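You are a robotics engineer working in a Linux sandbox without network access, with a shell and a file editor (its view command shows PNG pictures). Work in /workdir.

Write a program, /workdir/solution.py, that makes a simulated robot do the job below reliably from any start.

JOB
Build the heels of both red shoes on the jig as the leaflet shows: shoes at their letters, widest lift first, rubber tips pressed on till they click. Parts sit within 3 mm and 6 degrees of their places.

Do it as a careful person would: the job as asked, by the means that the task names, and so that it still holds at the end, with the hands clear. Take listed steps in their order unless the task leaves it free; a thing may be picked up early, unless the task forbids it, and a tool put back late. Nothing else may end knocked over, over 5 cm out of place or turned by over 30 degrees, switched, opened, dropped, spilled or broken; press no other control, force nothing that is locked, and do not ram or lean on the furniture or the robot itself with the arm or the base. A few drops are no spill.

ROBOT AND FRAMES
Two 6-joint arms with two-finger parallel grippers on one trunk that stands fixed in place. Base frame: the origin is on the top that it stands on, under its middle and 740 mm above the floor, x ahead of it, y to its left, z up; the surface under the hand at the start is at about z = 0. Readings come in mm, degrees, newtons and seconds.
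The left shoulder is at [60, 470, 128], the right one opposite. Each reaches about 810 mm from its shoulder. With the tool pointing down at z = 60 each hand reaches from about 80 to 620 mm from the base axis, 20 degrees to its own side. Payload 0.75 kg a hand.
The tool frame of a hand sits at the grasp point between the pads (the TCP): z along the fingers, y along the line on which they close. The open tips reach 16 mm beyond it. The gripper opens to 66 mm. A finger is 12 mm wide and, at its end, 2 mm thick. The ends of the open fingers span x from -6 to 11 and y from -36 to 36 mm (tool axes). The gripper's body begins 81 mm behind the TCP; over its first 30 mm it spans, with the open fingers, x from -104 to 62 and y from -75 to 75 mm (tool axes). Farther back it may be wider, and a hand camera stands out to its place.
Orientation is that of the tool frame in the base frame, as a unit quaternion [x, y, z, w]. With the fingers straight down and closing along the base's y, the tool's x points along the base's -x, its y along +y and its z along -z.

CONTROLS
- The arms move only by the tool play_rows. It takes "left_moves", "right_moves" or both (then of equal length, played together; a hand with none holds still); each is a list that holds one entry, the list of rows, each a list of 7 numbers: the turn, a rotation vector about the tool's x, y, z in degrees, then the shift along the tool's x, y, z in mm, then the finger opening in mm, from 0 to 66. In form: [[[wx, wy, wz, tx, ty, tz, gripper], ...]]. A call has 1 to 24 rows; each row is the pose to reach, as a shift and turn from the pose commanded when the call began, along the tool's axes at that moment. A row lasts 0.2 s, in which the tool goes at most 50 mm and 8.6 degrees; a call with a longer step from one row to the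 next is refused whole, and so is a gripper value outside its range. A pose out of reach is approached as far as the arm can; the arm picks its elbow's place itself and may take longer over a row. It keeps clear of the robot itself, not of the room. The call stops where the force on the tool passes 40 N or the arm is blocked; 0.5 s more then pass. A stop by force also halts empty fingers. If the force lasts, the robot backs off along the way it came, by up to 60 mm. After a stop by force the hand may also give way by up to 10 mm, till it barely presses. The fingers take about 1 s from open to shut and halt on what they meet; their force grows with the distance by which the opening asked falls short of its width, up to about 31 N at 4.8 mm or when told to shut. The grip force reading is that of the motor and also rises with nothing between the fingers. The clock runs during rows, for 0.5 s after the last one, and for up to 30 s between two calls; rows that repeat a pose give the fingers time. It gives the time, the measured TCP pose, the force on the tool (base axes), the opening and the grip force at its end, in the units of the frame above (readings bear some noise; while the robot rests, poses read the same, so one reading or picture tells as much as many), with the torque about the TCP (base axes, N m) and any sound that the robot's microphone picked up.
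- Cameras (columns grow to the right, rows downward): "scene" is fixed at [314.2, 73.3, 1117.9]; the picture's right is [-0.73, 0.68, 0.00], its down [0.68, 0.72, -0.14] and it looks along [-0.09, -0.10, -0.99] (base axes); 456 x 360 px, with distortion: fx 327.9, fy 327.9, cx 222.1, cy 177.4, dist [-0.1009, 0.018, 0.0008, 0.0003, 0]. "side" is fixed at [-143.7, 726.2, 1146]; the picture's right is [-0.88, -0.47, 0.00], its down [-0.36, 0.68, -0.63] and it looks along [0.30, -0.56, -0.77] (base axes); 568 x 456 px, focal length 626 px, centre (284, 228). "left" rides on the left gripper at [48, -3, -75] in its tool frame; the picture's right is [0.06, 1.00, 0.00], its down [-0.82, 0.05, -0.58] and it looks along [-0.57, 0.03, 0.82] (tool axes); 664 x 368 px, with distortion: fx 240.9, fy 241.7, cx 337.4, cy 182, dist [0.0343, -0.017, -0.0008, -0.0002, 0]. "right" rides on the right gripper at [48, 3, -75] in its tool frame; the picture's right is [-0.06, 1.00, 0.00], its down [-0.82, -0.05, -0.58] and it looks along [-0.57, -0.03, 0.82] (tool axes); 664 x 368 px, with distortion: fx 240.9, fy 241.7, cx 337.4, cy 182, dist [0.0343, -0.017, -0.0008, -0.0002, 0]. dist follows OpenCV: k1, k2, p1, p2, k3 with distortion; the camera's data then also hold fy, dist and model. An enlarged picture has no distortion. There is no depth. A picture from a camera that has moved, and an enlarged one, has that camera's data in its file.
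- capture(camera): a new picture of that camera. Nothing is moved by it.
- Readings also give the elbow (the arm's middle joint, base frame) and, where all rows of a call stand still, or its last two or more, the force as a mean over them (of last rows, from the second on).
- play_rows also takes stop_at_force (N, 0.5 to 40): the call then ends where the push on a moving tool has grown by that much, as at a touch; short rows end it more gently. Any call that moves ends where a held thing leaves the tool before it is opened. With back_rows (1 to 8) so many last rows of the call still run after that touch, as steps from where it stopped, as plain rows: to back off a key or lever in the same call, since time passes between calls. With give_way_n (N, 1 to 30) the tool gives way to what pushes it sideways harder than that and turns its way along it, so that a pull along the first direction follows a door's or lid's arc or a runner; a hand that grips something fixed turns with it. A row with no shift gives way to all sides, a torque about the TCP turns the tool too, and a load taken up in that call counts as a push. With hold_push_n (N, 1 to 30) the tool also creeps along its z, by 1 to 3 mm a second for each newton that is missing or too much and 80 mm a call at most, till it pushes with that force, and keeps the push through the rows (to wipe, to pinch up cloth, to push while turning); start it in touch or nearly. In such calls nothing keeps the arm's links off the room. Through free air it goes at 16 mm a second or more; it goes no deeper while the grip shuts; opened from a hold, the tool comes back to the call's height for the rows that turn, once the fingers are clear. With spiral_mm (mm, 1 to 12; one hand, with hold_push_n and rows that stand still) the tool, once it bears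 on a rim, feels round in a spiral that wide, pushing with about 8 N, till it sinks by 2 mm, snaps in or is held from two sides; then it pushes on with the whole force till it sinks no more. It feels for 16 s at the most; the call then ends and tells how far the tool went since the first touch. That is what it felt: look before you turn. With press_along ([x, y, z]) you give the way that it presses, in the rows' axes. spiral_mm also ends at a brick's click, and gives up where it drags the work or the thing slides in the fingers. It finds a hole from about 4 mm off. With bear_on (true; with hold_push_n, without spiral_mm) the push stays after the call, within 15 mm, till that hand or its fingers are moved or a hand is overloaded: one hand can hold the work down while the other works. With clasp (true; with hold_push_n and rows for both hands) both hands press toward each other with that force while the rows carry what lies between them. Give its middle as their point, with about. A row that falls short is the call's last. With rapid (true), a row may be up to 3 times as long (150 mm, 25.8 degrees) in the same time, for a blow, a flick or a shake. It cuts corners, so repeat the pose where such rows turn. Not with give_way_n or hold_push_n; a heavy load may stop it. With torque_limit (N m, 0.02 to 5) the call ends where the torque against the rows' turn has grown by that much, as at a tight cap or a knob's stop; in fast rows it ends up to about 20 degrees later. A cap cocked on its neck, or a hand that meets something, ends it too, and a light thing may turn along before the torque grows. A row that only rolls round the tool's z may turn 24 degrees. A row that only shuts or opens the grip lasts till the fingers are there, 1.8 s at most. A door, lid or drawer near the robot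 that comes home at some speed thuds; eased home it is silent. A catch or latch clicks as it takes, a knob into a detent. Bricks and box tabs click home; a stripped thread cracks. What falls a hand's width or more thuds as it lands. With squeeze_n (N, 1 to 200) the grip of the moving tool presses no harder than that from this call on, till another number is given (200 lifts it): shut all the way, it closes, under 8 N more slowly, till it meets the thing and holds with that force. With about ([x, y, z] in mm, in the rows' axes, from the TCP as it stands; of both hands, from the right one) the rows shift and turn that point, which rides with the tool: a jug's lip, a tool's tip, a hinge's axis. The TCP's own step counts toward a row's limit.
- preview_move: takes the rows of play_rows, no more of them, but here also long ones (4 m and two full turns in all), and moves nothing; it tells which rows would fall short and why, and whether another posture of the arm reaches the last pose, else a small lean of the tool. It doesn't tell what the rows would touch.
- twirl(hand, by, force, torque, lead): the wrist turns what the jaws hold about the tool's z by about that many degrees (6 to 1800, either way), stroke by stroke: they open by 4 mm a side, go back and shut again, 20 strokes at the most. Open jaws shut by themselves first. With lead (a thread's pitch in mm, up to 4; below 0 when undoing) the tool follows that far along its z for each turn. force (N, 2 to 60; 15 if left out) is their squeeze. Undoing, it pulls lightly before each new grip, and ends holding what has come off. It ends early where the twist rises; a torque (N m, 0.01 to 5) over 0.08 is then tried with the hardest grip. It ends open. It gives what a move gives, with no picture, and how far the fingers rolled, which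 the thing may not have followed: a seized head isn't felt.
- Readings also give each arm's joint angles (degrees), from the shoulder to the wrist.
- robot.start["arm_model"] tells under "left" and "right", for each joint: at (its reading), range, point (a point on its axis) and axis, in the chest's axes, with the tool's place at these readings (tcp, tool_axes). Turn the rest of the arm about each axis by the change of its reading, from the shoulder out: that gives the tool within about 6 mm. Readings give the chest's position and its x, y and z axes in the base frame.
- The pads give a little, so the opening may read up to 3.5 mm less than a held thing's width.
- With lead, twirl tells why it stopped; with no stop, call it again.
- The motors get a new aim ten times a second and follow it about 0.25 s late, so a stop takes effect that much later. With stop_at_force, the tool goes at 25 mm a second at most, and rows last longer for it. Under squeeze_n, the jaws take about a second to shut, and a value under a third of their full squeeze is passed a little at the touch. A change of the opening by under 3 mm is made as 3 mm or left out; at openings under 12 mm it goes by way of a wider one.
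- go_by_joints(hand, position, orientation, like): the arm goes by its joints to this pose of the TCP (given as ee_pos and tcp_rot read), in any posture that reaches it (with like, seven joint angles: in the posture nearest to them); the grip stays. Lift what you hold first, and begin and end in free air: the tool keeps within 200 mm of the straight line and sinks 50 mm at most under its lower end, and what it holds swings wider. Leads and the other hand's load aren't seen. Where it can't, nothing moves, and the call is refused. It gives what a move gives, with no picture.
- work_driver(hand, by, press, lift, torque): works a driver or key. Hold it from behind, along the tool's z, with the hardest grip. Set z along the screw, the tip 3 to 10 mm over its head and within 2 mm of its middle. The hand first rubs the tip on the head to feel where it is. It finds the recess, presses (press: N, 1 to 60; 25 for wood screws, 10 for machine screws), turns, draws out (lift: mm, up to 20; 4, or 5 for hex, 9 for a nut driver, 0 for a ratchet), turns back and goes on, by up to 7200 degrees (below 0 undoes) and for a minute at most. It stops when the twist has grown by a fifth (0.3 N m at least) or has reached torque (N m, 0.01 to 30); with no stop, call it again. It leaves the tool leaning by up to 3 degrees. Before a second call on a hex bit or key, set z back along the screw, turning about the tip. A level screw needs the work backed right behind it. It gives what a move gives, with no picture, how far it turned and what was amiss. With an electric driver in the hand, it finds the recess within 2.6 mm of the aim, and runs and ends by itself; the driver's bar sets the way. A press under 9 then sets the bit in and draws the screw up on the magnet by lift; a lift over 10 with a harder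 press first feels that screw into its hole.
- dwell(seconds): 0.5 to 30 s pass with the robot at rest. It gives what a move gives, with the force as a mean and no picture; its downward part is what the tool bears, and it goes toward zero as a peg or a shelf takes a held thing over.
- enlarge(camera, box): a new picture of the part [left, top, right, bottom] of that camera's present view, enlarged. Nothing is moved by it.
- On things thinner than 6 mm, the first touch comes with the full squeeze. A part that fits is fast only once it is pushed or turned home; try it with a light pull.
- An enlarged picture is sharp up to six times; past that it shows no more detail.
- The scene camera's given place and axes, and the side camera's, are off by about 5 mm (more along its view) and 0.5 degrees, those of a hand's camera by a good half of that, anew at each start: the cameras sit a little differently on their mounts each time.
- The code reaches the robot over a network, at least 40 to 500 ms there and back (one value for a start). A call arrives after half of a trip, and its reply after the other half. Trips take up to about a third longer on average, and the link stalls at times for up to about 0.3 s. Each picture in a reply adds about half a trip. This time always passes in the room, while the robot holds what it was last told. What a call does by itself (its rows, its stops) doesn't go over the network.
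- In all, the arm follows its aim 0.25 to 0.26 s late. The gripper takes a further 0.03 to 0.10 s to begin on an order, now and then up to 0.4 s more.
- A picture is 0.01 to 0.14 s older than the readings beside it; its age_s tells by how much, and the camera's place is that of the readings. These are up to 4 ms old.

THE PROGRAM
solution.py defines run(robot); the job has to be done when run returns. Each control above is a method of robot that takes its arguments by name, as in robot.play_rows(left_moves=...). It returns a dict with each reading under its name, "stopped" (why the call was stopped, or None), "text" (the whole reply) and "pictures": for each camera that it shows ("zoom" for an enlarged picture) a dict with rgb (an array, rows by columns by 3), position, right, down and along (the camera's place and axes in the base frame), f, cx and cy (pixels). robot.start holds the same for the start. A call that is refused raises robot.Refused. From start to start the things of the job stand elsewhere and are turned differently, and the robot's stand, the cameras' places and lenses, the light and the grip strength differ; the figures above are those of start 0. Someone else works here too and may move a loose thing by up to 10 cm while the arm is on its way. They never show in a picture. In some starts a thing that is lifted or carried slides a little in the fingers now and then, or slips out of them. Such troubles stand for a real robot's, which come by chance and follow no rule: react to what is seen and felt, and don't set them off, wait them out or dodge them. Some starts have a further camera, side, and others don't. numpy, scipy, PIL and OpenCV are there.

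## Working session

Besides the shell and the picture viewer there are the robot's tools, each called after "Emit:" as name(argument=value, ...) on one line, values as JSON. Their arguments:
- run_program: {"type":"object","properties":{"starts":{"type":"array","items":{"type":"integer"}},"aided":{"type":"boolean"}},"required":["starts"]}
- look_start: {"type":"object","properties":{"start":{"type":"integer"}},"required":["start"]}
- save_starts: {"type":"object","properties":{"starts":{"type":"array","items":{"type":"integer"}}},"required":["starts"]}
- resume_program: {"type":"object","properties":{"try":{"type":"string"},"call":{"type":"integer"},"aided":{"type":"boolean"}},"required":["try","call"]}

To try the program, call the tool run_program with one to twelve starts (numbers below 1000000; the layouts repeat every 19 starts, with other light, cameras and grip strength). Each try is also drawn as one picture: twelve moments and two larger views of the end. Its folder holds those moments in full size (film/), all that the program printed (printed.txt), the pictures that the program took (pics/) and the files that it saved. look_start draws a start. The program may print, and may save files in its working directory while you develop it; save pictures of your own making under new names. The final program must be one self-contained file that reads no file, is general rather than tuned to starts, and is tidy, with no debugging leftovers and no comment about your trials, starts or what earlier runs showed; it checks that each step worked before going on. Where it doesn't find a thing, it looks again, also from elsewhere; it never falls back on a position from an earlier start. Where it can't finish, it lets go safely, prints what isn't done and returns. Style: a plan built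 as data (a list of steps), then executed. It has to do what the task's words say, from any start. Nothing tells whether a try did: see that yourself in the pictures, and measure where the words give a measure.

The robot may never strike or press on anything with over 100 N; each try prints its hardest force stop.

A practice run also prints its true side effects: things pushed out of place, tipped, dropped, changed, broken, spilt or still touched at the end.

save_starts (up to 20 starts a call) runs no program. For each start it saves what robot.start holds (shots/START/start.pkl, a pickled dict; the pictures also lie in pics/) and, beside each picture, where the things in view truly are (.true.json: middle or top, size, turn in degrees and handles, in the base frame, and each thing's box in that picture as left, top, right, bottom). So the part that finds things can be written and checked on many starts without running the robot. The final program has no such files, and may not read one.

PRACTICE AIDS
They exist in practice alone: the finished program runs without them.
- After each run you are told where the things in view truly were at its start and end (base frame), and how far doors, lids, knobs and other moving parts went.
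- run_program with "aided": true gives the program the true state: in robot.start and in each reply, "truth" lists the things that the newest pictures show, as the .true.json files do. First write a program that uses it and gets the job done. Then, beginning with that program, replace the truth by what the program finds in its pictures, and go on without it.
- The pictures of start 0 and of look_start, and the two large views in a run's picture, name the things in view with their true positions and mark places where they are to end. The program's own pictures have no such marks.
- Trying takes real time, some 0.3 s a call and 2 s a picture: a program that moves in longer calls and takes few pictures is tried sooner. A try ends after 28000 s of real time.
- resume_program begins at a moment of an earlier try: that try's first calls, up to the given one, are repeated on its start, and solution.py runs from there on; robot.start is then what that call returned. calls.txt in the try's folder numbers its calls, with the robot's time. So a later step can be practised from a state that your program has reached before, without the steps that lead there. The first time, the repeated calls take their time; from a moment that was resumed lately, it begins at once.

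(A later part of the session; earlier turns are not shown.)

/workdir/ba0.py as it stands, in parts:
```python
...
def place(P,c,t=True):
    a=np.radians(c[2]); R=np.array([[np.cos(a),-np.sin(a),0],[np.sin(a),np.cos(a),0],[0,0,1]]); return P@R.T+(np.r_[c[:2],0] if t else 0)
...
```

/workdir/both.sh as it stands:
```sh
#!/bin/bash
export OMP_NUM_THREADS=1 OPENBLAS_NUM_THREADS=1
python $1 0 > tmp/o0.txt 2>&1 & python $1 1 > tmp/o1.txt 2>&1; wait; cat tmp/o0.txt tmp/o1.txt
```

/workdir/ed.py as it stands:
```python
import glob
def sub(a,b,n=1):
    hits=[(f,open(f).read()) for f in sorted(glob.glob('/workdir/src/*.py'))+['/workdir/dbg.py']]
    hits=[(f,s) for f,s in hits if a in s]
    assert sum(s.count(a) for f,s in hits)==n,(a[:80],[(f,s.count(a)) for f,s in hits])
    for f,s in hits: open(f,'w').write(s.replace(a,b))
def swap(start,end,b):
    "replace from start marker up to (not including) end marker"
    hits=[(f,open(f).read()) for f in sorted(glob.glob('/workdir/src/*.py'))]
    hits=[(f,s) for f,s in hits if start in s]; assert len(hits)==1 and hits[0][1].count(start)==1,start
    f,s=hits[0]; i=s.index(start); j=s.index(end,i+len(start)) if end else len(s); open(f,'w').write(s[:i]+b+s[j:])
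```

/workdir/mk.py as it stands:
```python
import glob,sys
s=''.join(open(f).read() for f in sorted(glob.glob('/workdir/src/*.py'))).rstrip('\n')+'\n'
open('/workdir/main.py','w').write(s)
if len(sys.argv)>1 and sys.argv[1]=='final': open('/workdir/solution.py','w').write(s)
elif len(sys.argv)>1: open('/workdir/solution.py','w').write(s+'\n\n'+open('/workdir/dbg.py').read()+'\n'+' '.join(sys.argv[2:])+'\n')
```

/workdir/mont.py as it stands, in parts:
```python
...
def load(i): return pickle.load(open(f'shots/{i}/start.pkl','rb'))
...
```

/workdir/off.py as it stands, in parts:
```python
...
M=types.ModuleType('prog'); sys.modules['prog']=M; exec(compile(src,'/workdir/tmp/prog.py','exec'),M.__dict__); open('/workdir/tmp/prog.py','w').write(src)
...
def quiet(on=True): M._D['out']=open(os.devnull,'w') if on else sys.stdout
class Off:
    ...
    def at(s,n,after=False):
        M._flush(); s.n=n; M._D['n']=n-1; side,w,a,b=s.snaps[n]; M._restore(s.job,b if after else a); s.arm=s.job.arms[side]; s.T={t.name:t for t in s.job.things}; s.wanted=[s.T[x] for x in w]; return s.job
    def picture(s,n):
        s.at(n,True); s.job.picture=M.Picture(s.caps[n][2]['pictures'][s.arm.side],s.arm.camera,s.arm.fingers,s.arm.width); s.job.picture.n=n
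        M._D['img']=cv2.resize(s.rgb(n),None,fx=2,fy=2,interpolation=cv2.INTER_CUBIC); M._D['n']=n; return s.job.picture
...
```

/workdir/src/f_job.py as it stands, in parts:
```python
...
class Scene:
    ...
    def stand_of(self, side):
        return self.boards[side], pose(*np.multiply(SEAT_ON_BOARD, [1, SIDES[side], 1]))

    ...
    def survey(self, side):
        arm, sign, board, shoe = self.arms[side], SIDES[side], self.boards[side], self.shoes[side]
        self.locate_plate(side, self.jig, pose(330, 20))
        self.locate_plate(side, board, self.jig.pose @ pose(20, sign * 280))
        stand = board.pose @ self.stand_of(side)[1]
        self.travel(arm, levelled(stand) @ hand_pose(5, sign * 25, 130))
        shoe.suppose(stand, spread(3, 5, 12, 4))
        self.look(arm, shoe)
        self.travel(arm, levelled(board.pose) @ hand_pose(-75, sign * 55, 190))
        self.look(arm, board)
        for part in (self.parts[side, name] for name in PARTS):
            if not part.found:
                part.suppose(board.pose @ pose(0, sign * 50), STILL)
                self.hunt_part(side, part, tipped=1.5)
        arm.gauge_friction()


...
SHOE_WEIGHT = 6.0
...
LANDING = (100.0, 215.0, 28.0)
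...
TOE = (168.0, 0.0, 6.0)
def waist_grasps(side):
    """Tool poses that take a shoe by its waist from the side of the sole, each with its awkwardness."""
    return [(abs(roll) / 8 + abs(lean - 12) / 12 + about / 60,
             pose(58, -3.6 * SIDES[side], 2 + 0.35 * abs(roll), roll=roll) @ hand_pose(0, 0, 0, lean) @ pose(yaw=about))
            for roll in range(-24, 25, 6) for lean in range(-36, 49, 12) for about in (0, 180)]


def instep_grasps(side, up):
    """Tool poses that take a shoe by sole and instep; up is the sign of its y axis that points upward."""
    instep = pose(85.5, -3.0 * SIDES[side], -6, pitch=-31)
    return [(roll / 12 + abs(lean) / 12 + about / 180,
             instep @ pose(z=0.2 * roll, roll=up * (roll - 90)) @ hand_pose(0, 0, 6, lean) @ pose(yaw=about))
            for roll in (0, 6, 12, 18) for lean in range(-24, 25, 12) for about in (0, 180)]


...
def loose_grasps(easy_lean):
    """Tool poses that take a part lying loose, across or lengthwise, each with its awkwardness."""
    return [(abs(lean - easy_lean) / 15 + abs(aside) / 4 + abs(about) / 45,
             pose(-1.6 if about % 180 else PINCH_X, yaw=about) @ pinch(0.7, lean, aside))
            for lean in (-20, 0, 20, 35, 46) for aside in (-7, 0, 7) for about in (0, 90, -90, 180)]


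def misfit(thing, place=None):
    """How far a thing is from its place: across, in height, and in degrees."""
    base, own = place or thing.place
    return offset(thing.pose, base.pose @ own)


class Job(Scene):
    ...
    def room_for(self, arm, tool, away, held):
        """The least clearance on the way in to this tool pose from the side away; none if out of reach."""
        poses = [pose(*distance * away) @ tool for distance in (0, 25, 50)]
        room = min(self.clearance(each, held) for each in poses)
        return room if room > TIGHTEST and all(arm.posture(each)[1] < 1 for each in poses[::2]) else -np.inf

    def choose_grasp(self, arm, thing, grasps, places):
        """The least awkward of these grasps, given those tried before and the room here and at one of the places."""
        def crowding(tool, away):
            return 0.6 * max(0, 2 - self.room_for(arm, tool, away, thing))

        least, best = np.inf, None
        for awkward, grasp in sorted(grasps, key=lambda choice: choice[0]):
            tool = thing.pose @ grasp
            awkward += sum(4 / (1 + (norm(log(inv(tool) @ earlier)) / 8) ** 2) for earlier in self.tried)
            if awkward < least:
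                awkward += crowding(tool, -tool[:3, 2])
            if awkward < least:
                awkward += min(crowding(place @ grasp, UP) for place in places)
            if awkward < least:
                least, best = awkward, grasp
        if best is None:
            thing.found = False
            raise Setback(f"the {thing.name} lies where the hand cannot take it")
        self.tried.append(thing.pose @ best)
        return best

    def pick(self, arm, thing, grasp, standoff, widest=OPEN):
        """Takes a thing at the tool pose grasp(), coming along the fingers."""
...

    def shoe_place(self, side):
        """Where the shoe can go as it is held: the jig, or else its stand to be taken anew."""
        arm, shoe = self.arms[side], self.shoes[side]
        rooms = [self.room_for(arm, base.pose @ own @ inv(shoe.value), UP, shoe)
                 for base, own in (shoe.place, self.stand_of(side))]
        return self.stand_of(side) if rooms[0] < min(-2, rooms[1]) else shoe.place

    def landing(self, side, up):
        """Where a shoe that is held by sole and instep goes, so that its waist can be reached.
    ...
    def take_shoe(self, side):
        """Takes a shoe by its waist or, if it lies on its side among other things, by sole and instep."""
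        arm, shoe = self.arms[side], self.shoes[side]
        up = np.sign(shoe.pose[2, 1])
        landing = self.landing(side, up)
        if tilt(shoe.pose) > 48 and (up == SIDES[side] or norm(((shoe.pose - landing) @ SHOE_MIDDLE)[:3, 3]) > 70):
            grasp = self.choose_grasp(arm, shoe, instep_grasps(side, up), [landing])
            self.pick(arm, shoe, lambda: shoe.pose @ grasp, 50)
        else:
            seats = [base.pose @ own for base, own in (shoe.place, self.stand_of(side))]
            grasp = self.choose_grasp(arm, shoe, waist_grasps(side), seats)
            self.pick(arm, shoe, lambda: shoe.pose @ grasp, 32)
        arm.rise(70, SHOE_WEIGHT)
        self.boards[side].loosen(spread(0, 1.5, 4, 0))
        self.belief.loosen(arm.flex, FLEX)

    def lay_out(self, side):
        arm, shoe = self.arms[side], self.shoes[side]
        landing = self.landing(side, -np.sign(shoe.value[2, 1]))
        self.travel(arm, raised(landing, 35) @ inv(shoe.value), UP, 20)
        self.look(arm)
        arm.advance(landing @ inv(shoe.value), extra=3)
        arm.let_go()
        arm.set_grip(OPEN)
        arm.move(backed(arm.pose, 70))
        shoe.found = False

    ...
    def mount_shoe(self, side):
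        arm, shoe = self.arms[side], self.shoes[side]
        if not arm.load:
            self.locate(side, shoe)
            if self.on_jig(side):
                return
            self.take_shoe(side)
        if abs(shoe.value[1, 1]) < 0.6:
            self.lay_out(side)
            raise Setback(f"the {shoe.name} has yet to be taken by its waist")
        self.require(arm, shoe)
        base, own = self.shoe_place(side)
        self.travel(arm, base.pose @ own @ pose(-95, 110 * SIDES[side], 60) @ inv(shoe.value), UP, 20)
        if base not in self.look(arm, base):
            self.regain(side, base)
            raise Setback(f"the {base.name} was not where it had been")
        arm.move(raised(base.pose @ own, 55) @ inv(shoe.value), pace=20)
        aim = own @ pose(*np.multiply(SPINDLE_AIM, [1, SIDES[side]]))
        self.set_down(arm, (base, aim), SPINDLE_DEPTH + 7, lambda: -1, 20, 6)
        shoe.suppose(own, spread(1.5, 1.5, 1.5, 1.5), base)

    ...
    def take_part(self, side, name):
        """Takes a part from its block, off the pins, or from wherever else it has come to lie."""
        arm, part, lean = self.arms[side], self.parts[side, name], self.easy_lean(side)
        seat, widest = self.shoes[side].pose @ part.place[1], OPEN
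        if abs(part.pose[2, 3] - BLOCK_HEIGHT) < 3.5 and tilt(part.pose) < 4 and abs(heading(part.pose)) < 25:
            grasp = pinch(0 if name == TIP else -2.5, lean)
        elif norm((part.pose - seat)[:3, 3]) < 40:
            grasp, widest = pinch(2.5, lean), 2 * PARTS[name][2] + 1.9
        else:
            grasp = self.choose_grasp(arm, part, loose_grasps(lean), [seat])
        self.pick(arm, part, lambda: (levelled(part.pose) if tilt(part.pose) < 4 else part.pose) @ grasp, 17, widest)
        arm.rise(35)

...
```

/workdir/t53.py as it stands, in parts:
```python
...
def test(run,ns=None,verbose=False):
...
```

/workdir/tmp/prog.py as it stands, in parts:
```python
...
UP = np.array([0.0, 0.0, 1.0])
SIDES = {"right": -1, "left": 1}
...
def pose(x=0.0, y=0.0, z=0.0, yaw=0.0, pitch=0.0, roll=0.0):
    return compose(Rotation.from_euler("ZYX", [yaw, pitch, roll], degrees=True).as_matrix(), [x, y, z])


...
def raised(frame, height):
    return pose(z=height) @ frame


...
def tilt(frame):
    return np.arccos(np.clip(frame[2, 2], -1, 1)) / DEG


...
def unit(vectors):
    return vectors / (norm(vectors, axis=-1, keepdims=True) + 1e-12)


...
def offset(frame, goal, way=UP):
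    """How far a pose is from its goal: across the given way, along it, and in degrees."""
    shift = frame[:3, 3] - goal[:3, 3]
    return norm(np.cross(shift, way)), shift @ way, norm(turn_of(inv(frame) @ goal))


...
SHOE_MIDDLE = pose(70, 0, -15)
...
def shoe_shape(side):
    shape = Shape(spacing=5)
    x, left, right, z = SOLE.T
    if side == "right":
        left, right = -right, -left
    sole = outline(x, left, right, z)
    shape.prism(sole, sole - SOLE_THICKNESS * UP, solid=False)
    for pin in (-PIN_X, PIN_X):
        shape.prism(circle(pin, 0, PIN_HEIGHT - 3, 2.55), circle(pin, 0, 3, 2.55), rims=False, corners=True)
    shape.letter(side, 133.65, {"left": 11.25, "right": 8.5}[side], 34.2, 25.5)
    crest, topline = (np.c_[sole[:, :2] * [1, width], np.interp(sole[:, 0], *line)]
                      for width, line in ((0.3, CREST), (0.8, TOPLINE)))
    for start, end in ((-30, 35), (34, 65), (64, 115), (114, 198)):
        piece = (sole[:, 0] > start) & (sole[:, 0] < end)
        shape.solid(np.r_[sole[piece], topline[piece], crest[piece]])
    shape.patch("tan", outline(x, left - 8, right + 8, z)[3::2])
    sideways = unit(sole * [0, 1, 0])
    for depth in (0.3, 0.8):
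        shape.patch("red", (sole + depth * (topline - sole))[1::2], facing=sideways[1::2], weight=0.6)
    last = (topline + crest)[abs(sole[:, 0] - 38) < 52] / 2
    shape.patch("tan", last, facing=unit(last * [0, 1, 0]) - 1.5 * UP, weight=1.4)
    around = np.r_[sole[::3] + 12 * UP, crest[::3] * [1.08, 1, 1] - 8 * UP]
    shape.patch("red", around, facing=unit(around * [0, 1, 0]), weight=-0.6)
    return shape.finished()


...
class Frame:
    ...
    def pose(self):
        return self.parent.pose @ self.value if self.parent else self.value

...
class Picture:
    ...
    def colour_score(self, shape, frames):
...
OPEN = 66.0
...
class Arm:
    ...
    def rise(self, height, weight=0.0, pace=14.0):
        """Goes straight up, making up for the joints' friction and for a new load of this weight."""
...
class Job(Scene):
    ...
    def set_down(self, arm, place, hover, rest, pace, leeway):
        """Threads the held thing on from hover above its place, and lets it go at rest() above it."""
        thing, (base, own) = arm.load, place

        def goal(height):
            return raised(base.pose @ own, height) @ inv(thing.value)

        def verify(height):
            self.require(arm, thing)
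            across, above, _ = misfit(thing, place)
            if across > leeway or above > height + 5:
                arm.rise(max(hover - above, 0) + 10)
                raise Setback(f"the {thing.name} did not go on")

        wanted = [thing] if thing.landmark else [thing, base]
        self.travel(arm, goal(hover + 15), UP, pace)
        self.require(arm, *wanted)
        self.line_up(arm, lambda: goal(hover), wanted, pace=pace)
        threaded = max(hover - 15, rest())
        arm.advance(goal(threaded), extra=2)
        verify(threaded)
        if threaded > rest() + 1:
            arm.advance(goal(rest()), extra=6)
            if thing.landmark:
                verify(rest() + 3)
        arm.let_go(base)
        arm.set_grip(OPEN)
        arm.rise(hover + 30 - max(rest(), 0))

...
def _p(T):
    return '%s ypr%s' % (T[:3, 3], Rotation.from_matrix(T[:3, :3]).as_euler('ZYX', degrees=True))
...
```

```bash
cd /workdir && cat > t58.py <<'E'
from off import *
quiet(); part=int(sys.argv[1]); out=[]
for d in sorted(sum((glob.glob(f'/workdir/runs/{r}*') for r in ('022','023')),[]))[part::2]:
    O=Off(d[14:]); last=None
    for name,n,pose,*_ in O.R['res']:
        if 'shoe' not in name or n not in O.snaps: continue
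        side,w,a,b=O.snaps[n]
        if name not in w and b['arms'][side][4]!=name: continue
        if n!=last: P=O.picture(n); last=n
        sh=O.T[name].shape; out.append((d[14:],n,[P.colour_score(types.SimpleNamespace(patches=[p]),pose) for p in sh.patches]))
pickle.dump(out,open('tmp/col%d.pkl'%part,'wb'))
E
./both.sh t58.py; python - <<'E'
import pickle,numpy as np
np.set_printoptions(precision=2,suppress=True)
D=pickle.load(open('/workdir/tmp/col0.pkl','rb'))+pickle.load(open('/workdir/tmp/col1.pkl','rb'))
C=np.array([d[2] for d in D]); print(len(C))
for w in ([1,1,1,0,1],[1,2,2,.5,2],[.8,1.6,1.6,.4,1.6],[1,2,2,0,4],[1,2,2,.5,3],[.5,1,1,.3,1]):
    c=C@w; print(w,np.percentile(c,[0,.2,1,5,50,95]),[D[i][:2] for i in np.argsort(c)[:3]])
E
```

```text
1475
[1, 1, 1, 0, 1] [0.08 0.11 0.16 0.23 0.38 0.54] [('023_start78', 13), ('023_start62', 121), ('023_start78', 16)]
[1, 2, 2, 0.5, 2] [0.09 0.11 0.16 0.23 0.39 0.54] [('023_start62', 121), ('023_start62', 116), ('023_start59', 15)]
[0.8, 1.6, 1.6, 0.4, 1.6] [0.07 0.09 0.13 0.19 0.31 0.43] [('023_start62', 121), ('023_start62', 116), ('023_start59', 15)]
[1, 2, 2, 0, 4] [0.09 0.15 0.19 0.24 0.39 0.62] [('023_start62', 121), ('023_start62', 115), ('023_start62', 15)]
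[1, 2, 2, 0.5, 3] [0.09 0.15 0.18 0.24 0.39 0.56] [('023_start62', 121), ('023_start62', 115), ('023_start62', 15)]
[0.5, 1, 1, 0.3, 1] [0.04 0.06 0.08 0.12 0.19 0.27] [('023_start62', 121), ('023_start62', 116), ('023_start59', 15)]
```

```bash
cd /workdir && python - <<'E'
from ed import *
sub('facing=sideways[1::2], weight=0.6)','facing=sideways[1::2], weight=1.2)')
sub('- 1.5 * UP, weight=1.4)','- 1.5 * UP, weight=0.6)')
sub('facing=unit(around * [0, 1, 0]), weight=-0.6)','facing=unit(around * [0, 1, 0]), weight=-1.6)')
E
./both.sh t54.py
```

```text
019_start17 8n 9Y 15Y | 019_start5 8Y | 021_start24 8Y | 023_start62 8n 10F 11n 12n 13Y | 023_start78 8Y | 026_start0 12Y 31Y | 026_start10 11Y 28F | 026_start6 15Y 32Y | 027_start0 12Y 18Y 36Y 41Y 47Y | 027_start3 11Y 13Y 15Y 17Y 19Y | 
 {'Y': 21, 'n': 4, 'F': 2} 124s
019_start2 8Y 9Y 13Y | 021_start21 8Y 13Y | 023_start59 8n 9Y 13Y 28Y | 023_start74 8n 9Y 14Y | 023_start81 8Y | 026_start1 12Y 14Y 22Y 24Y 28Y 32Y 33Y 34F 38Y 44Y 48Y 50Y | 026_start13 24Y | 026_start8 13Y 31Y 38Y | 027_start1 11F 12F 14Y 15n 16F 17Y 18n 19n 20n 21n 22n 23Y | 027_start7 11Y 17Y | 
 {'Y': 31, 'n': 8, 'F': 4} 199s
```

```bash
cd /workdir && cat > t59.py <<'E'
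from t53 import *
C=pickle.load(open('tmp/shoe_cases.pkl','rb'))
for run,ns in ((('023_start62',[10]),('026_start10',[28]),('026_start1',[34])),(('027_start1',[11,12,16]),))[int(sys.argv[1])]:
    for c in C:
        if c[0]==run and c[1] in ns: print('REF',M._p(c[3]@M.SHOE_MIDDLE))
    test(run,ns,True)
E
./both.sh t59.py
```

```text
REF [301.1 -91.8  48.3] ypr[10.2 26.3 24.4]
023_start62 10 False  | true [] 4s
     seed [508.  -88.9  50. ] ypr[-165.   25.    0.] n132 sup0.25 sur2 col0.21
     seed [ 448.  -100.9   90. ] ypr[0. 0. 0.] n146 sup0.24 sur2 col0.35
     seed [ 484.  -100.9   50. ] ypr[180.  25.   0.] n139 sup0.22 sur2 col0.31
     seed [ 508.  -124.9   50. ] ypr[ 0. 25.  0.] n109 sup0.59 sur12 col0.39
     seed [ 472.  -100.9   70. ] ypr[0. 0. 0.] n138 sup0.32 sur7 col0.29
     seed [ 448.  -196.9   60. ] ypr[ 30.   0. -30.] n132 sup0.23 sur3 col0.42
REF [323.7  27.1 112.7] ypr[0.4 8.  0.6]
026_start10 28 False  | true [(array([333.,  28., 103.]), 1.0, 8)] 4s
     seed [352.   30.9  90. ] ypr[0. 0. 0.] n142 sup0.94 sur24 col0.61
     seed [376.   30.9  70. ] ypr[0. 0. 0.] n138 sup0.40 sur6 col0.65
     seed [448.  -89.1  45. ] ypr[-30.  25. -25.] n23 sup0.83 sur15 col0.51
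     seed [376.   30.9  50. ] ypr[180.  25.   0.] n118 sup0.31 sur13 col0.38
     seed [388.   42.9  36. ] ypr[-165.   -2.   82.] n102 sup0.27 sur14 col0.56
REF [ 102.7 -213.2   30.9] ypr[-61.7  -0.7 -76.9]
026_start1 34 True [ 104.3 -216.7   39. ] ypr[-61.9  -4.2 -68.8] | true [(array([  91., -239.,   30.]), -62.0, 78)] 4s
     seed [ 112.  -220.8   36. ] ypr[-60.   8. -64.] n102 sup0.69 sur5 col0.78
     seed [ 100.  -196.8   36. ] ypr[-60.   8. -64.] n84 sup0.70 sur12 col0.81
     seed [  76.  -184.8   36. ] ypr[150.   8.  64.] n72 sup0.74 sur3 col0.36
     seed [ 160.  -232.8   50. ] ypr[ 120.    0. -180.] n38 sup0.45 sur3 col0.47
     seed [ 268.  -244.8   45. ] ypr[-15.  25.  25.] n130 sup0.33 sur4 col0.27
     seed [ 304.  -268.8   50. ] ypr[ 0. 25.  0.] n112 sup0.47 sur3 col0.26
REF [ 192. -211.   38.] ypr[-12.  -9.  84.]
REF [ 192. -211.   38.] ypr[-12.  -9.  84.]
REF [ 192. -211.   38.] ypr[-12.  -9.  84.]
027_start1 11 True [ 189.  -216.2   23. ] ypr[ -9.  -18.6  72. ] | true [(array([ 198., -216.,   37.]), -13.0, 84)] 5s
     seed [ 208.  -220.3   36. ] ypr[-45.   8. -64.] n105 sup0.35 sur5 col0.98
     seed [ 184.  -208.3   36. ] ypr[-15.  -2.  82.] n89 sup0.63 sur12 col1.06
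     seed [ 220.  -220.3   36. ] ypr[165.   8.  64.] n166 sup0.45 sur19 col0.90
     seed [ 232.  -232.3   36. ] ypr[-45.   8. -64.] n99 sup0.31 sur4 col0.97
     seed [ 184.  -196.3   36. ] ypr[165.   8.  64.] n163 sup0.28 sur3 col0.83
     seed [ 208.  -220.3   36. ] ypr[-15.  -2.  82.] n89 sup0.66 sur18 col1.16
027_start1 12 True [481.  -99.2  58.9] ypr[-3.6 19.4 -4.2] | true [(array([ 198., -216.,   37.]), -13.0, 84)] 4s
     seed [484.  -88.5  50. ] ypr[ 0. 25.  0.] n78 sup0.71 sur5 col0.26
     seed [436.  -88.5  50. ] ypr[180.  25.   0.] n115 sup0.33 sur1 col0.17
     seed [244.  -88.5  50. ] ypr[ 0. 25.  0.] n143 sup0.34 sur1 col0.60
     seed [ 400.  -100.5   50. ] ypr[ 0. 25.  0.] n71 sup0.49 sur1 col0.52
     seed [400.  -88.5  50. ] ypr[180.  25.   0.] n122 sup0.28 sur2 col0.25
     seed [ 484.  -112.5   45. ] ypr[ -0.  25. -25.] n73 sup0.56 sur8 col0.28
027_start1 16 True [ 197.3 -215.3   23.5] ypr[-12.7 -11.5  76.9] | true [(array([ 198., -216.,   37.]), -13.0, 84)] 5s
     seed [ 232.  -232.3   36. ] ypr[-45.   8. -64.] n119 sup0.35 sur1 col0.66
     seed [ 184.  -208.3   36. ] ypr[-15.  -2.  82.] n69 sup0.65 sur4 col0.78
     seed [ 208.  -220.3   36. ] ypr[-15.  -2.  82.] n92 sup0.70 sur9 col1.03
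     seed [ 196.  -208.3   36. ] ypr[165.   8.  64.] n107 sup0.36 sur6 col0.83
     seed [ 268.  -256.3   36. ] ypr[135.  -2. -82.] n70 sup0.63 sur9 col0.62
     seed [ 208.  -232.3   36. ] ypr[165.  -2.  82.] n54 sup0.37 sur5 col0.66
```

```bash
cd /workdir && cat t51.py; python t51.py > tmp/t51_before.txt 2>&1; python - <<'E'
from ed import *
swap('    def shoe_place(self, side):','        arm.rise(70, SHOE_WEIGHT)','''    def first_with_room(self, side, places):
        """The first of these places at which the hand that holds the shoe has room, else the roomiest."""
        arm, shoe = self.arms[side], self.shoes[side]
        return max(places, key=lambda place: min(self.room_for(arm, spot(place) @ inv(shoe.value), UP, shoe), -2))

    def seats(self, side):
        """Where a shoe that is held by its waist can go: the jig, or else its stand to be taken anew."""
        return [self.shoes[side].place, self.stand_of(side)]

    def landings(self, side, up):
        """Where a shoe that is held by sole and instep can go, so that its waist comes within reach.

        It can be laid on the free table. With its outer side up that does not suffice: then it has
        to be stood beside its peg.
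        """
        sign, (board, stand) = SIDES[side], self.stand_of(side)
        standing = stand @ pose(*TOE, yaw=-12 * sign, pitch=-3) @ inv(pose(*TOE))
        lying = pose(*np.multiply(LANDING, [1, sign, 1]), 90 * up - 30 * sign, 4, 68 * up) @ inv(SHOE_MIDDLE)
        return [(board, standing)] * int(up == sign) + [(None, lying)]

    def take_shoe(self, side):
        """Takes a shoe by its waist or, if it lies on its side among other things, by sole and instep."""
        arm, shoe = self.arms[side], self.shoes[side]
        up = np.sign(shoe.pose[2, 1])
        landings = self.landings(side, up)
        if norm(((shoe.pose - spot(landings[-1])) @ SHOE_MIDDLE)[:3, 3]) < 70:
            landings.pop()
        if tilt(shoe.pose) > 48 and landings:
            grasp = self.choose_grasp(arm, shoe, instep_grasps(side, up), landings)
            self.pick(arm, shoe, lambda: shoe.pose @ grasp, 50)
        else:
            grasp = self.choose_grasp(arm, shoe, waist_grasps(side), self.seats(side))
            self.pick(arm, shoe, lambda: shoe.pose @ grasp, 32)
''')
sub('''        landing = self.landing(side, -np.sign(shoe.value[2, 1]))
''','''        landing = spot(self.first_with_room(side, self.landings(side, -np.sign(shoe.value[2, 1]))))
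''')
sub('base, own = self.shoe_place(side)','base, own = self.first_with_room(side, self.seats(side))')
sub('''def misfit(thing, place=None):
    """How far a thing is from its place: across, in height, and in degrees."""
    base, own = place or thing.place
    return offset(thing.pose, base.pose @ own)
''','''def spot(place):
    """Where in the room a place is that is given as a thing, or None, and a pose on that."""
    base, own = place
    return base.pose @ own if base else own


def misfit(thing, place=None):
    """How far a thing is from its place: across, in height, and in degrees."""
    return offset(thing.pose, spot(place or thing.place))
''')
sub('''awkward += min(crowding(place @ grasp, UP) for place in places)''','''awkward += min(crowding(spot(place) @ grasp, UP) + 2 * rank for rank, place in enumerate(places))''')
sub('''        seat, widest = self.shoes[side].pose @ part.place[1], OPEN
''','''        widest = OPEN
''')
sub('''norm((part.pose - seat)[:3, 3]) < 40''','''norm((part.pose - spot(part.place))[:3, 3]) < 40''')
sub('''loose_grasps(lean), [seat])''','''loose_grasps(lean), [part.place])''')
sub('''        stand = board.pose @ self.stand_of(side)[1]
''','''        stand = spot(self.stand_of(side))
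''')
E
cat tmp/t51_before.txt; grep -n "base.pose @ own\|shoe.pose @ part.place\[1\]" src/f_job.py
```

```text
from off import *
import time
quiet()
for d in sorted(glob.glob('/workdir/runs/02[236]_*')):
    O=Off(os.path.basename(d)) if not d.endswith('start1') else None
    if not O: continue
    L=open(O.dir+'/trace.txt').read().split('\n'); out=[]
    for l in L:
        if l.startswith('PIC'): n=int(l.split()[1])
        if l.startswith('STEP'): step=l
        if '== grasp' in l and 'set the' in step:
            side=step.split()[3]; j=O.at(n,True); j.tried=[]; got=[]
            j.pick=lambda arm,thing,grasp,*a:(got.append(M.inv(thing.pose)@grasp()),1/0)
            t=time.time()
            try: j.take_shoe(side)
            except (ZeroDivisionError,M.Setback): pass
            new=M._p(got[0]@M.pose(pitch=180)) if got else 'none'; old=l.split('grasp ')[1]
            f=lambda s:[round(float(x)) for x in s.replace('ypr','').replace('[',' ').replace(']',' ').split()] if s!='none' else s
            out.append('.' if f(new)==f(old) else f'{side} {f(old)} -> {f(new)} {time.time()-t:.1f}s')
    print(os.path.basename(d),*out)
022_start57 . .
022_start60 . .
022_start63 . .
022_start64 . .
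022_start66 . .
022_start67 . .
022_start69 . .
022_start70 . .
022_start71 . .
022_start72 . .
023_start58 . .
023_start59 right [84, 9, -3, 0, -31, -78] -> [58, 4, 2, 0, -12, 0] 0.2s . . . .
023_start61 . .
023_start62 right [58, 4, 2, 180, 36, 0] -> [58, 4, 2, 0, -12, 0] 0.2s right [58, 4, 2, 0, -12, 0] -> [58, 4, 2, 0, -48, 0] 1.3s .
023_start65 . .
023_start68 . .
023_start73 . .
023_start74 right [86, 9, -6, 0, -31, -90] -> [58, 4, 2, 0, -12, 0] 0.2s right [58, 4, 8, 4, -11, -18] -> [58, 4, 4, 1, -12, -6] 0.3s .
023_start75 . .
023_start78 right [86, 9, -6, 0, -31, -90] -> [58, 4, 2, 0, -12, 0] 0.2s
023_start81 . .
023_start86 . .
026_start0 . . . .
026_start10 . right [58, 4, 2, 0, -24, 0] -> [58, 4, 2, 0, -12, 0] 0.2s . .
026_start13 . .
026_start6 . . . left [58, -4, 2, 0, -24, 0] -> [58, -4, 2, 0, -12, 0] 0.2s
026_start8 . . . . .
280:    return base.pose @ own if base else own
362:            return raised(base.pose @ own, height) @ inv(thing.value)
452:        self.travel(arm, base.pose @ own @ pose(-95, 110 * SIDES[side], 60) @ inv(shoe.value), UP, 20)
456:        arm.move(raised(base.pose @ own, 55) @ inv(shoe.value), pace=20)
523:            view = shoe.pose @ part.place[1] @ pose(y=aside * SIDES[side]) @ pinch(38, self.easy_lean(side))
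```

```bash
cd /workdir && python - <<'E'
from ed import *
sub('''        thing, (base, own) = arm.load, place

        def goal(height):
            return raised(base.pose @ own, height) @ inv(thing.value)''','''        thing, base = arm.load, place[0]

        def goal(height):
            return raised(spot(place), height) @ inv(thing.value)''')
sub('view = shoe.pose @ part.place[1] @ pose(','view = spot(part.place) @ pose(')
E
python t51.py > tmp/t51_after.txt 2>&1; diff tmp/t51_before.txt tmp/t51_after.txt; cat > t60.py <<'E'
from off import *
quiet()
for run,n in (('027_start3',12),('027_start0',13),('027_start7',12),('026_start1',13),('026_start1',23),('026_start8',32),('026_start8',39),('019_start2',9),('019_start17',15)):
    O=Off(run); j=O.at(n,True); side=O.arm.side; j.tried=[]; got=[]
    j.pick=lambda arm,thing,grasp,*a:(got.append(M.inv(thing.pose)@grasp()),1/0)
    s=j.shoes[side]; p=M._p(s.pose@M.SHOE_MIDDLE); up=np.sign(s.pose[2,1])
    try: j.take_shoe(side)
    except (ZeroDivisionError,M.Setback) as e: pass
    print(run,n,p,'->',M._p(got[0]@M.pose(pitch=180)) if got else 'none',[round(j.room_for(O.arm,M.spot(l)@got[0],M.UP,s),1) for l in j.landings(side,up)] if got else '')
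E
python t60.py
```

```text
14c14
< 023_start62 right [58, 4, 2, 180, 36, 0] -> [58, 4, 2, 0, -12, 0] 0.2s right [58, 4, 2, 0, -12, 0] -> [58, 4, 2, 0, -48, 0] 1.3s .
---
> 023_start62 right [58, 4, 2, 180, 36, 0] -> [58, 4, 2, 0, -12, 0] 0.2s right [58, 4, 2, 0, -12, 0] -> [58, 4, 2, 0, -48, 0] 1.6s .
18c18
< 023_start74 right [86, 9, -6, 0, -31, -90] -> [58, 4, 2, 0, -12, 0] 0.2s right [58, 4, 8, 4, -11, -18] -> [58, 4, 4, 1, -12, -6] 0.3s .
---
> 023_start74 right [86, 9, -6, 0, -31, -90] -> [58, 4, 2, 0, -12, 0] 0.2s right [58, 4, 8, 4, -11, -18] -> [58, 4, 4, 1, -12, -6] 0.4s .
24c24
< 026_start10 . right [58, 4, 2, 0, -24, 0] -> [58, 4, 2, 0, -12, 0] 0.2s . .
---
> 026_start10 . right [58, 4, 2, 0, -24, 0] -> [58, 4, 2, 0, -12, 0] 0.2s . left [58, -4, 2, 0, -12, 0] -> [58, -4, 2, 0, 0, 0] 0.8s
27c27
< 026_start8 . . . . .
---
> 026_start8 . . . . left [58, -4, 8, -4, -11, 18] -> [58, -4, 6, -2, -12, 12] 1.1s
027_start3 12 [ 302.3 -206.8   43. ] ypr[ 52.3  15.9 -56.4] -> [83.6 -2.9 -2.9] ypr[-14.  -32.7  85.4] [-inf, np.float64(10.7)]
027_start0 13 [ 245.5 -173.5   42.3] ypr[115.1  19.8 -54.3] -> [82.7 -2.7 -1.3] ypr[ -0. -31.  72.] [np.float64(-0.8), np.float64(15.7)]
027_start7 12 [ 202.3 -156.4   41.3] ypr[141.3  14.1 -63.8] -> [82.7 -2.7 -1.3] ypr[ -0. -31.  72.] [np.float64(3.7), np.float64(7.9)]
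026_start1 13 [483.2 -97.4  57.2] ypr[-3.5 18.1 -5.5] -> [58.   3.6  4.1] ypr[ -4.3 -35.8   7.4] [np.float64(45.7), -inf]
026_start1 23 [ 101.9 -213.4   30.4] ypr[-61.6  -0.6 -79.1] -> [84.6 -3.  -4.4] ypr[ 13.7 -29.   77.1] [np.float64(2.5), np.float64(1.0)]
026_start8 32 [285.  172.4  38.2] ypr[-22.    9.1 -56.9] -> [85.5 -9.  -6. ] ypr[ -0. -31.  90.] [np.float64(9.7)]
026_start8 39 [ 96.7 214.6  30.8] ypr[-121.     2.6  -68.3] -> [58.  -3.6  6.2] ypr[ -2.5 -11.7  12.3] [np.float64(-0.3)]
019_start2 9 [ 362.3 -100.9   80.9] ypr[-0.9  0.  -0. ] -> [58.   3.6  2. ] ypr[  0. -12.  -0.] [np.float64(35.2), -inf]
019_start17 15 [ 103.4 -218.3   33.5] ypr[116.4   8.1  66.7] -> [58.   3.6  6.2] ypr[  2.5 -11.7 -12.3] [np.float64(-0.4)]
```

```bash
cd /workdir && python mk.py dev "_lay_test(SIDES, 0); _D['stop']='put the brown'" && python -c "import ast;ast.parse(open('solution.py').read())"
```

```text
(no output)
```

Emit:
run_program(starts=[1,3,4,8,9,12], aided=true)

```text
start 1: the program ran to its end; ended at 342 s after 153 calls; force stops 0; side effects: none; picture: runs/028_start1/film.png
truly, at the start (base frame, mm): heeling jig middle [330.0, 75.0, 59.0], turned -90.0 degrees; left red shoe middle [343.0, 246.0, 73.0], turned -2.0 degrees; brown heel lift middle [345.0, 345.0, 20.0], turned -2.0 degrees; cream heel lift middle [260.0, 349.0, 20.0], turned -2.0 degrees; orange heel lift middle [430.0, 342.0, 20.0], turned -2.0 degrees; grey heel lift middle [349.0, 427.0, 20.0], turned -2.0 degrees; right red shoe middle [327.0, -114.0, 73.0], turned 7.0 degrees; brown heel lift middle [432.0, -283.0, 20.0], turned 7.0 degrees; cream heel lift middle [348.0, -294.0, 20.0], turned 7.0 degrees; orange heel lift middle [253.0, -223.0, 20.0],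 turned 7.0 degrees; grey heel lift middle [338.0, -212.0, 20.0], turned 7.0 degrees; rubber heel tip middle [434.0, 424.0, 20.0], turned -2.0 degrees; rubber heel tip middle [264.0, -304.0, 20.0], turned 7.0 degrees; right heel parts board middle [338.0, -200.0, 51.0], turned -83.0 degrees; left heel parts board middle [347.0, 333.0, 51.0], turned -92.0 degrees; leaflet middle [614.0, -9.0, 133.0], turned -94.0 degrees
truly, at the end (base frame, mm): heeling jig middle [330.0, 75.0, 59.0], turned -90.0 degrees; left red shoe middle [330.0, 128.0, 89.0], turned 0.0 degrees; brown heel lift middle [351.0, 327.0, 18.0], turned 3.0 degrees; cream heel lift middle [261.0, 350.0, 20.0], turned -2.0 degrees; orange heel lift middle [430.0, 342.0, 20.0], turned -3.0 degrees; grey heel lift middle [349.0, 428.0, 20.0], turned -3.0 degrees; right red shoe middle [330.0, 22.0, 89.0], turned 0.0 degrees; brown heel lift middle [432.0, -283.0, 20.0], turned 7.0 degrees; cream heel lift middle [348.0, -294.0, 20.0], turned 7.0 degrees; orange heel lift middle [254.0, -223.0, 20.0], turned 7.0 degrees; grey heel lift middle [338.0, -213.0, 20.0], turned 7.0 degrees; rubber heel tip middle [434.0, 424.0, 20.0], turned -3.0 degrees; rubber heel tip middle [264.0, -305.0, 20.0], turned 7.0 degrees; left heel parts board middle [347.0, 334.0, 51.0], turned -93.0 degrees; right heel parts board middle [338.0, -201.0, 51.0], turned -83.0 degrees; duster middle [264.0, 605.0, 19.0], its own corners [[333.0, 650.0, 1.0], [312.0, 576.0, 18.0], [174.0, 554.0, 1.0], [177.0, 636.0, 11.0]], 24% lying open

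start 3: the program ran to its end; ended at 549 s after 195 calls; force stops 0; side effects: none; picture: runs/028_start3/film.png
truly, at the start (base frame, mm): heeling jig middle [330.0, 25.0, 59.0], turned -90.0 degrees; left red shoe middle [339.0, 207.0, 73.0], turned 1.0 degrees; brown heel lift middle [336.0, 307.0, 20.0], turned 1.0 degrees; cream heel lift middle [251.0, 306.0, 20.0], turned 1.0 degrees; orange heel lift middle [421.0, 307.0, 20.0], turned 1.0 degrees; grey heel lift middle [335.0, 389.0, 20.0], turned 1.0 degrees; right red shoe middle [340.0, -158.0, 73.0], turned 0.0 degrees; brown heel lift middle [423.0, -339.0, 20.0], turned 0.0 degrees; cream heel lift middle [338.0, -339.0, 20.0], turned 0.0 degrees; orange heel lift middle [253.0, -257.0, 20.0], turned 0.0 degrees; grey heel lift middle [339.0, -257.0, 20.0], turned 0.0 degrees; rubber heel tip middle [421.0, 389.0, 20.0], turned 1.0 degrees; rubber heel tip middle [254.0, -339.0, 20.0], turned 0.0 degrees; right heel parts board middle [340.0, -245.0, 51.0], turned -90.0 degrees; left heel parts board middle [338.0, 295.0, 51.0], turned -89.0 degrees; leaflet middle [632.0, -7.0, 133.0], turned -90.0 degrees
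truly, at the end (base frame, mm): heeling jig middle [330.0, 25.0, 59.0], turned -90.0 degrees; left red shoe middle [330.0, 77.0, 89.0], turned 0.0 degrees; brown heel lift middle [336.0, 307.0, 20.0], turned 1.0 degrees; cream heel lift middle [251.0, 306.0, 20.0], turned 1.0 degrees; orange heel lift middle [421.0, 307.0, 20.0], turned 1.0 degrees; grey heel lift middle [335.0, 389.0, 20.0], turned 1.0 degrees; right red shoe middle [330.0, -28.0, 89.0], turned 0.0 degrees; brown heel lift middle [423.0, -339.0, 20.0], turned 0.0 degrees; cream heel lift middle [338.0, -339.0, 20.0], turned 0.0 degrees; orange heel lift middle [254.0, -257.0, 20.0], turned 0.0 degrees; grey heel lift middle [339.0, -257.0, 20.0], turned 0.0 degrees; rubber heel tip middle [421.0, 389.0, 20.0], turned 1.0 degrees; rubber heel tip middle [254.0, -339.0, 20.0], turned 0.0 degrees; left heel parts board middle [338.0, 295.0, 51.0], turned -89.0 degrees; right heel parts board middle [340.0, -245.0, 51.0], turned -90.0 degrees; duster middle [264.0, 555.0, 19.0], its own corners [[333.0, 600.0, 1.0], [312.0, 526.0, 18.0], [174.0, 504.0, 1.0], [177.0, 586.0, 11.0]], 24% lying open

start 4: the program ran to its end; ended at 427 s after 156 calls; force stops 0; side effects: none; picture: runs/028_start4/film.png
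truly, at the start (base frame, mm): heeling jig middle [330.0, -25.0, 59.0], turned -90.0 degrees; left red shoe middle [336.0, 157.0, 73.0], turned -2.0 degrees; brown heel lift middle [337.0, 256.0, 20.0], turned -2.0 degrees; cream heel lift middle [252.0, 259.0, 20.0], turned -2.0 degrees; orange heel lift middle [422.0, 254.0, 20.0], turned -2.0 degrees; grey heel lift middle [340.0, 338.0, 20.0], turned -2.0 degrees; right red shoe middle [333.0, -214.0, 73.0], turned 1.0 degrees; brown heel lift middle [420.0, -394.0, 20.0], turned 1.0 degrees; cream heel lift middle [335.0, -396.0, 20.0], turned 1.0 degrees; orange heel lift middle [248.0, -315.0, 20.0], turned 1.0 degrees; grey heel lift middle [334.0, -314.0, 20.0], turned 1.0 degrees; rubber heel tip middle [425.0, 336.0, 20.0], turned -2.0 degrees; rubber heel tip middle [250.0, -397.0, 20.0], turned 1.0 degrees; right heel parts board middle [335.0, -302.0, 51.0], turned -89.0 degrees; left heel parts board middle [339.0, 244.0, 51.0], turned -92.0 degrees; leaflet middle [593.0, -130.0, 133.0], turned -93.0 degrees
truly, at the end (base frame, mm): heeling jig middle [330.0, -25.0, 59.0], turned -90.0 degrees; left red shoe middle [348.0, 149.0, 34.0], turned -21.0 degrees; brown heel lift middle [337.0, 257.0, 20.0], turned -2.0 degrees; cream heel lift middle [252.0, 259.0, 20.0], turned -2.0 degrees; orange heel lift middle [423.0, 254.0, 20.0], turned -2.0 degrees; grey heel lift middle [340.0, 339.0, 20.0], turned -2.0 degrees; right red shoe middle [330.0, -77.0, 89.0], turned 0.0 degrees; brown heel lift middle [420.0, -394.0, 20.0], turned 1.0 degrees; cream heel lift middle [335.0, -396.0, 20.0], turned 1.0 degrees; orange heel lift middle [249.0, -315.0, 20.0], turned 1.0 degrees; grey heel lift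 middle [334.0, -314.0, 20.0], turned 1.0 degrees; rubber heel tip middle [425.0, 336.0, 20.0], turned -2.0 degrees; rubber heel tip middle [250.0, -397.0, 20.0], turned 1.0 degrees; right heel parts board middle [335.0, -302.0, 51.0], turned -89.0 degrees; left heel parts board middle [339.0, 245.0, 51.0], turned -92.0 degrees; duster middle [264.0, 505.0, 19.0], its own corners [[333.0, 550.0, 1.0], [312.0, 476.0, 18.0], [174.0, 454.0, 1.0], [177.0, 536.0, 11.0]], 24% lying open
Stopped: the left shoe lies where the hand cannot take it
Not done: set the left shoe on the jig; put the brown lift on the right shoe; put the brown lift on the left shoe; put the cream lift on the right shoe; put the cream lift on the left shoe; put the orange lift on the right shoe; put the orange lift on the left shoe; put the grey lift on the right shoe; put the grey lift on the left shoe; put the rubber tip on the right shoe; press the right tip home; put the rubber tip on the left shoe; press the left tip home; make sure of the left shoe; make sure of the right shoe

start 8: the program ran to its end; ended at 308 s after 134 calls; force stops 0; side effects: none; picture: runs/028_start8/film.png
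truly, at the start (base frame, mm): heeling jig middle [330.0, 25.0, 59.0], turned -90.0 degrees; left red shoe middle [340.0, 208.0, 73.0], turned 0.0 degrees; brown heel lift middle [338.0, 307.0, 20.0], turned 0.0 degrees; cream heel lift middle [253.0, 307.0, 20.0], turned 0.0 degrees; orange heel lift middle [423.0, 307.0, 20.0], turned 0.0 degrees; grey heel lift middle [339.0, 389.0, 20.0], turned 0.0 degrees; right red shoe middle [346.0, -142.0, 73.0], turned -2.0 degrees; brown heel lift middle [424.0, -326.0, 20.0], turned -2.0 degrees; cream heel lift middle [339.0, -323.0, 20.0], turned -2.0 degrees; orange heel lift middle [257.0, -238.0, 20.0], turned -2.0 degrees; grey heel lift middle [342.0, -241.0, 20.0], turned -2.0 degrees; rubber heel tip middle [424.0, 389.0, 20.0], turned 0.0 degrees; rubber heel tip middle [254.0, -320.0, 20.0], turned -2.0 degrees; right heel parts board middle [344.0, -229.0, 51.0], turned -92.0 degrees; left heel parts board middle [340.0, 295.0, 51.0], turned -90.0 degrees; leaflet middle [618.0, 92.0, 133.0], turned -94.0 degrees
truly, at the end (base frame, mm): heeling jig middle [330.0, 25.0, 59.0], turned -90.0 degrees; left red shoe middle [330.0, 78.0, 89.0], turned 1.0 degrees; brown heel lift middle [338.0, 308.0, 20.0], turned 0.0 degrees; cream heel lift middle [253.0, 308.0, 20.0], turned 0.0 degrees; orange heel lift middle [423.0, 307.0, 20.0], turned 0.0 degrees; grey heel lift middle [339.0, 390.0, 20.0], turned 0.0 degrees; right red shoe middle [330.0, -27.0, 89.0], turned 0.0 degrees; brown heel lift middle [424.0, -326.0, 20.0], turned -2.0 degrees; cream heel lift middle [339.0, -323.0, 20.0], turned -2.0 degrees; orange heel lift middle [257.0, -239.0, 20.0], turned -2.0 degrees; grey heel lift middle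 [342.0, -241.0, 20.0], turned -2.0 degrees; rubber heel tip middle [424.0, 389.0, 20.0], turned 0.0 degrees; rubber heel tip middle [254.0, -321.0, 20.0], turned -2.0 degrees; left heel parts board middle [340.0, 296.0, 51.0], turned -90.0 degrees; right heel parts board middle [344.0, -229.0, 51.0], turned -92.0 degrees; duster middle [264.0, 555.0, 19.0], its own corners [[333.0, 600.0, 1.0], [312.0, 526.0, 18.0], [174.0, 504.0, 1.0], [177.0, 586.0, 11.0]], 24% lying open

start 9: the program ran to its end; ended at 510 s after 224 calls; force stops 0; side effects: none; picture: runs/028_start9/film.png
truly, at the start (base frame, mm): heeling jig middle [330.0, 25.0, 59.0], turned -90.0 degrees; left red shoe middle [336.0, 227.0, 73.0], turned -4.0 degrees; brown heel lift middle [341.0, 326.0, 20.0], turned -4.0 degrees; cream heel lift middle [256.0, 331.0, 20.0], turned -4.0 degrees; orange heel lift middle [426.0, 321.0, 20.0], turned -4.0 degrees; grey heel lift middle [346.0, 408.0, 20.0], turned -4.0 degrees; right red shoe middle [337.0, -161.0, 73.0], turned 0.0 degrees; brown heel lift middle [421.0, -342.0, 20.0], turned 0.0 degrees; cream heel lift middle [336.0, -343.0, 20.0], turned 0.0 degrees; orange heel lift middle [251.0, -261.0, 20.0], turned 0.0 degrees; grey heel lift middle [336.0, -261.0, 20.0], turned 0.0 degrees; rubber heel tip middle [431.0, 402.0, 20.0], turned -4.0 degrees; rubber heel tip middle [252.0, -343.0, 20.0], turned 0.0 degrees; right heel parts board middle [338.0, -249.0, 51.0], turned -90.0 degrees; leaflet middle [614.0, -22.0, 133.0], turned -89.0 degrees; left heel parts board middle [342.0, 314.0, 51.0], turned -94.0 degrees
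truly, at the end (base frame, mm): heeling jig middle [330.0, 25.0, 59.0], turned -90.0 degrees; left red shoe middle [330.0, 78.0, 89.0], turned 0.0 degrees; brown heel lift middle [341.0, 325.0, 20.0], turned -3.0 degrees; cream heel lift middle [256.0, 330.0, 20.0], turned -3.0 degrees; orange heel lift middle [426.0, 320.0, 20.0], turned -3.0 degrees; grey heel lift middle [346.0, 407.0, 20.0], turned -3.0 degrees; right red shoe middle [330.0, -27.0, 89.0], turned 0.0 degrees; brown heel lift middle [422.0, -343.0, 20.0], turned 0.0 degrees; cream heel lift middle [337.0, -343.0, 20.0], turned 0.0 degrees; orange heel lift middle [252.0, -261.0, 20.0], turned 0.0 degrees; grey heel lift middle [337.0, -261.0, 20.0], turned 0.0 degrees; rubber heel tip middle [431.0, 402.0, 20.0], turned -3.0 degrees; rubber heel tip middle [252.0, -343.0, 20.0], turned 0.0 degrees; left heel parts board middle [342.0, 313.0, 51.0], turned -93.0 degrees; right heel parts board middle [338.0, -249.0, 51.0], turned -90.0 degrees; duster middle [264.0, 555.0, 19.0], its own corners [[333.0, 600.0, 1.0], [312.0, 526.0, 18.0], [174.0, 504.0, 1.0], [177.0, 586.0, 11.0]], 24% lying open

start 12: the program ran to its end; ended at 310 s after 127 calls; force stops 0; side effects: none; picture: runs/028_start12/film.png
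truly, at the start (base frame, mm): heeling jig middle [330.0, 75.0, 59.0], turned -90.0 degrees; left red shoe middle [338.0, 262.0, 73.0], turned 2.0 degrees; brown heel lift middle [334.0, 361.0, 20.0], turned 2.0 degrees; cream heel lift middle [249.0, 359.0, 20.0], turned 2.0 degrees; orange heel lift middle [419.0, 363.0, 20.0], turned 2.0 degrees; grey heel lift middle [332.0, 443.0, 20.0], turned 2.0 degrees; right red shoe middle [336.0, -97.0, 73.0], turned 0.0 degrees; brown heel lift middle [418.0, -279.0, 20.0], turned 0.0 degrees; cream heel lift middle [334.0, -278.0, 20.0], turned 0.0 degrees; orange heel lift middle [249.0, -196.0, 20.0], turned 0.0 degrees; grey heel lift middle [334.0, -196.0, 20.0], turned 0.0 degrees; rubber heel tip middle [417.0, 445.0, 20.0], turned 2.0 degrees; rubber heel tip middle [249.0, -278.0, 20.0], turned 0.0 degrees; right heel parts board middle [335.0, -184.0, 51.0], turned -90.0 degrees; left heel parts board middle [336.0, 349.0, 51.0], turned -88.0 degrees; leaflet middle [632.0, 36.0, 133.0], turned -92.0 degrees
truly, at the end (base frame, mm): heeling jig middle [330.0, 75.0, 59.0], turned -90.0 degrees; left red shoe middle [330.0, 128.0, 89.0], turned 0.0 degrees; brown heel lift middle [334.0, 361.0, 20.0], turned 2.0 degrees; cream heel lift middle [249.0, 359.0, 20.0], turned 2.0 degrees; orange heel lift middle [419.0, 363.0, 20.0], turned 2.0 degrees; grey heel lift middle [332.0, 443.0, 20.0], turned 2.0 degrees; right red shoe middle [330.0, 22.0, 89.0], turned 0.0 degrees; brown heel lift middle [418.0, -279.0, 20.0], turned 0.0 degrees; cream heel lift middle [334.0, -278.0, 20.0], turned 0.0 degrees; orange heel lift middle [249.0, -196.0, 20.0], turned 0.0 degrees; grey heel lift middle [334.0,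 -196.0, 20.0], turned 0.0 degrees; rubber heel tip middle [417.0, 445.0, 20.0], turned 2.0 degrees; rubber heel tip middle [249.0, -278.0, 20.0], turned 0.0 degrees; left heel parts board middle [336.0, 349.0, 51.0], turned -88.0 degrees; right heel parts board middle [336.0, -184.0, 51.0], turned -90.0 degrees; duster middle [264.0, 605.0, 19.0], its own corners [[333.0, 650.0, 1.0], [312.0, 576.0, 18.0], [174.0, 554.0, 1.0], [177.0, 636.0, 11.0]], 24% lying open
```

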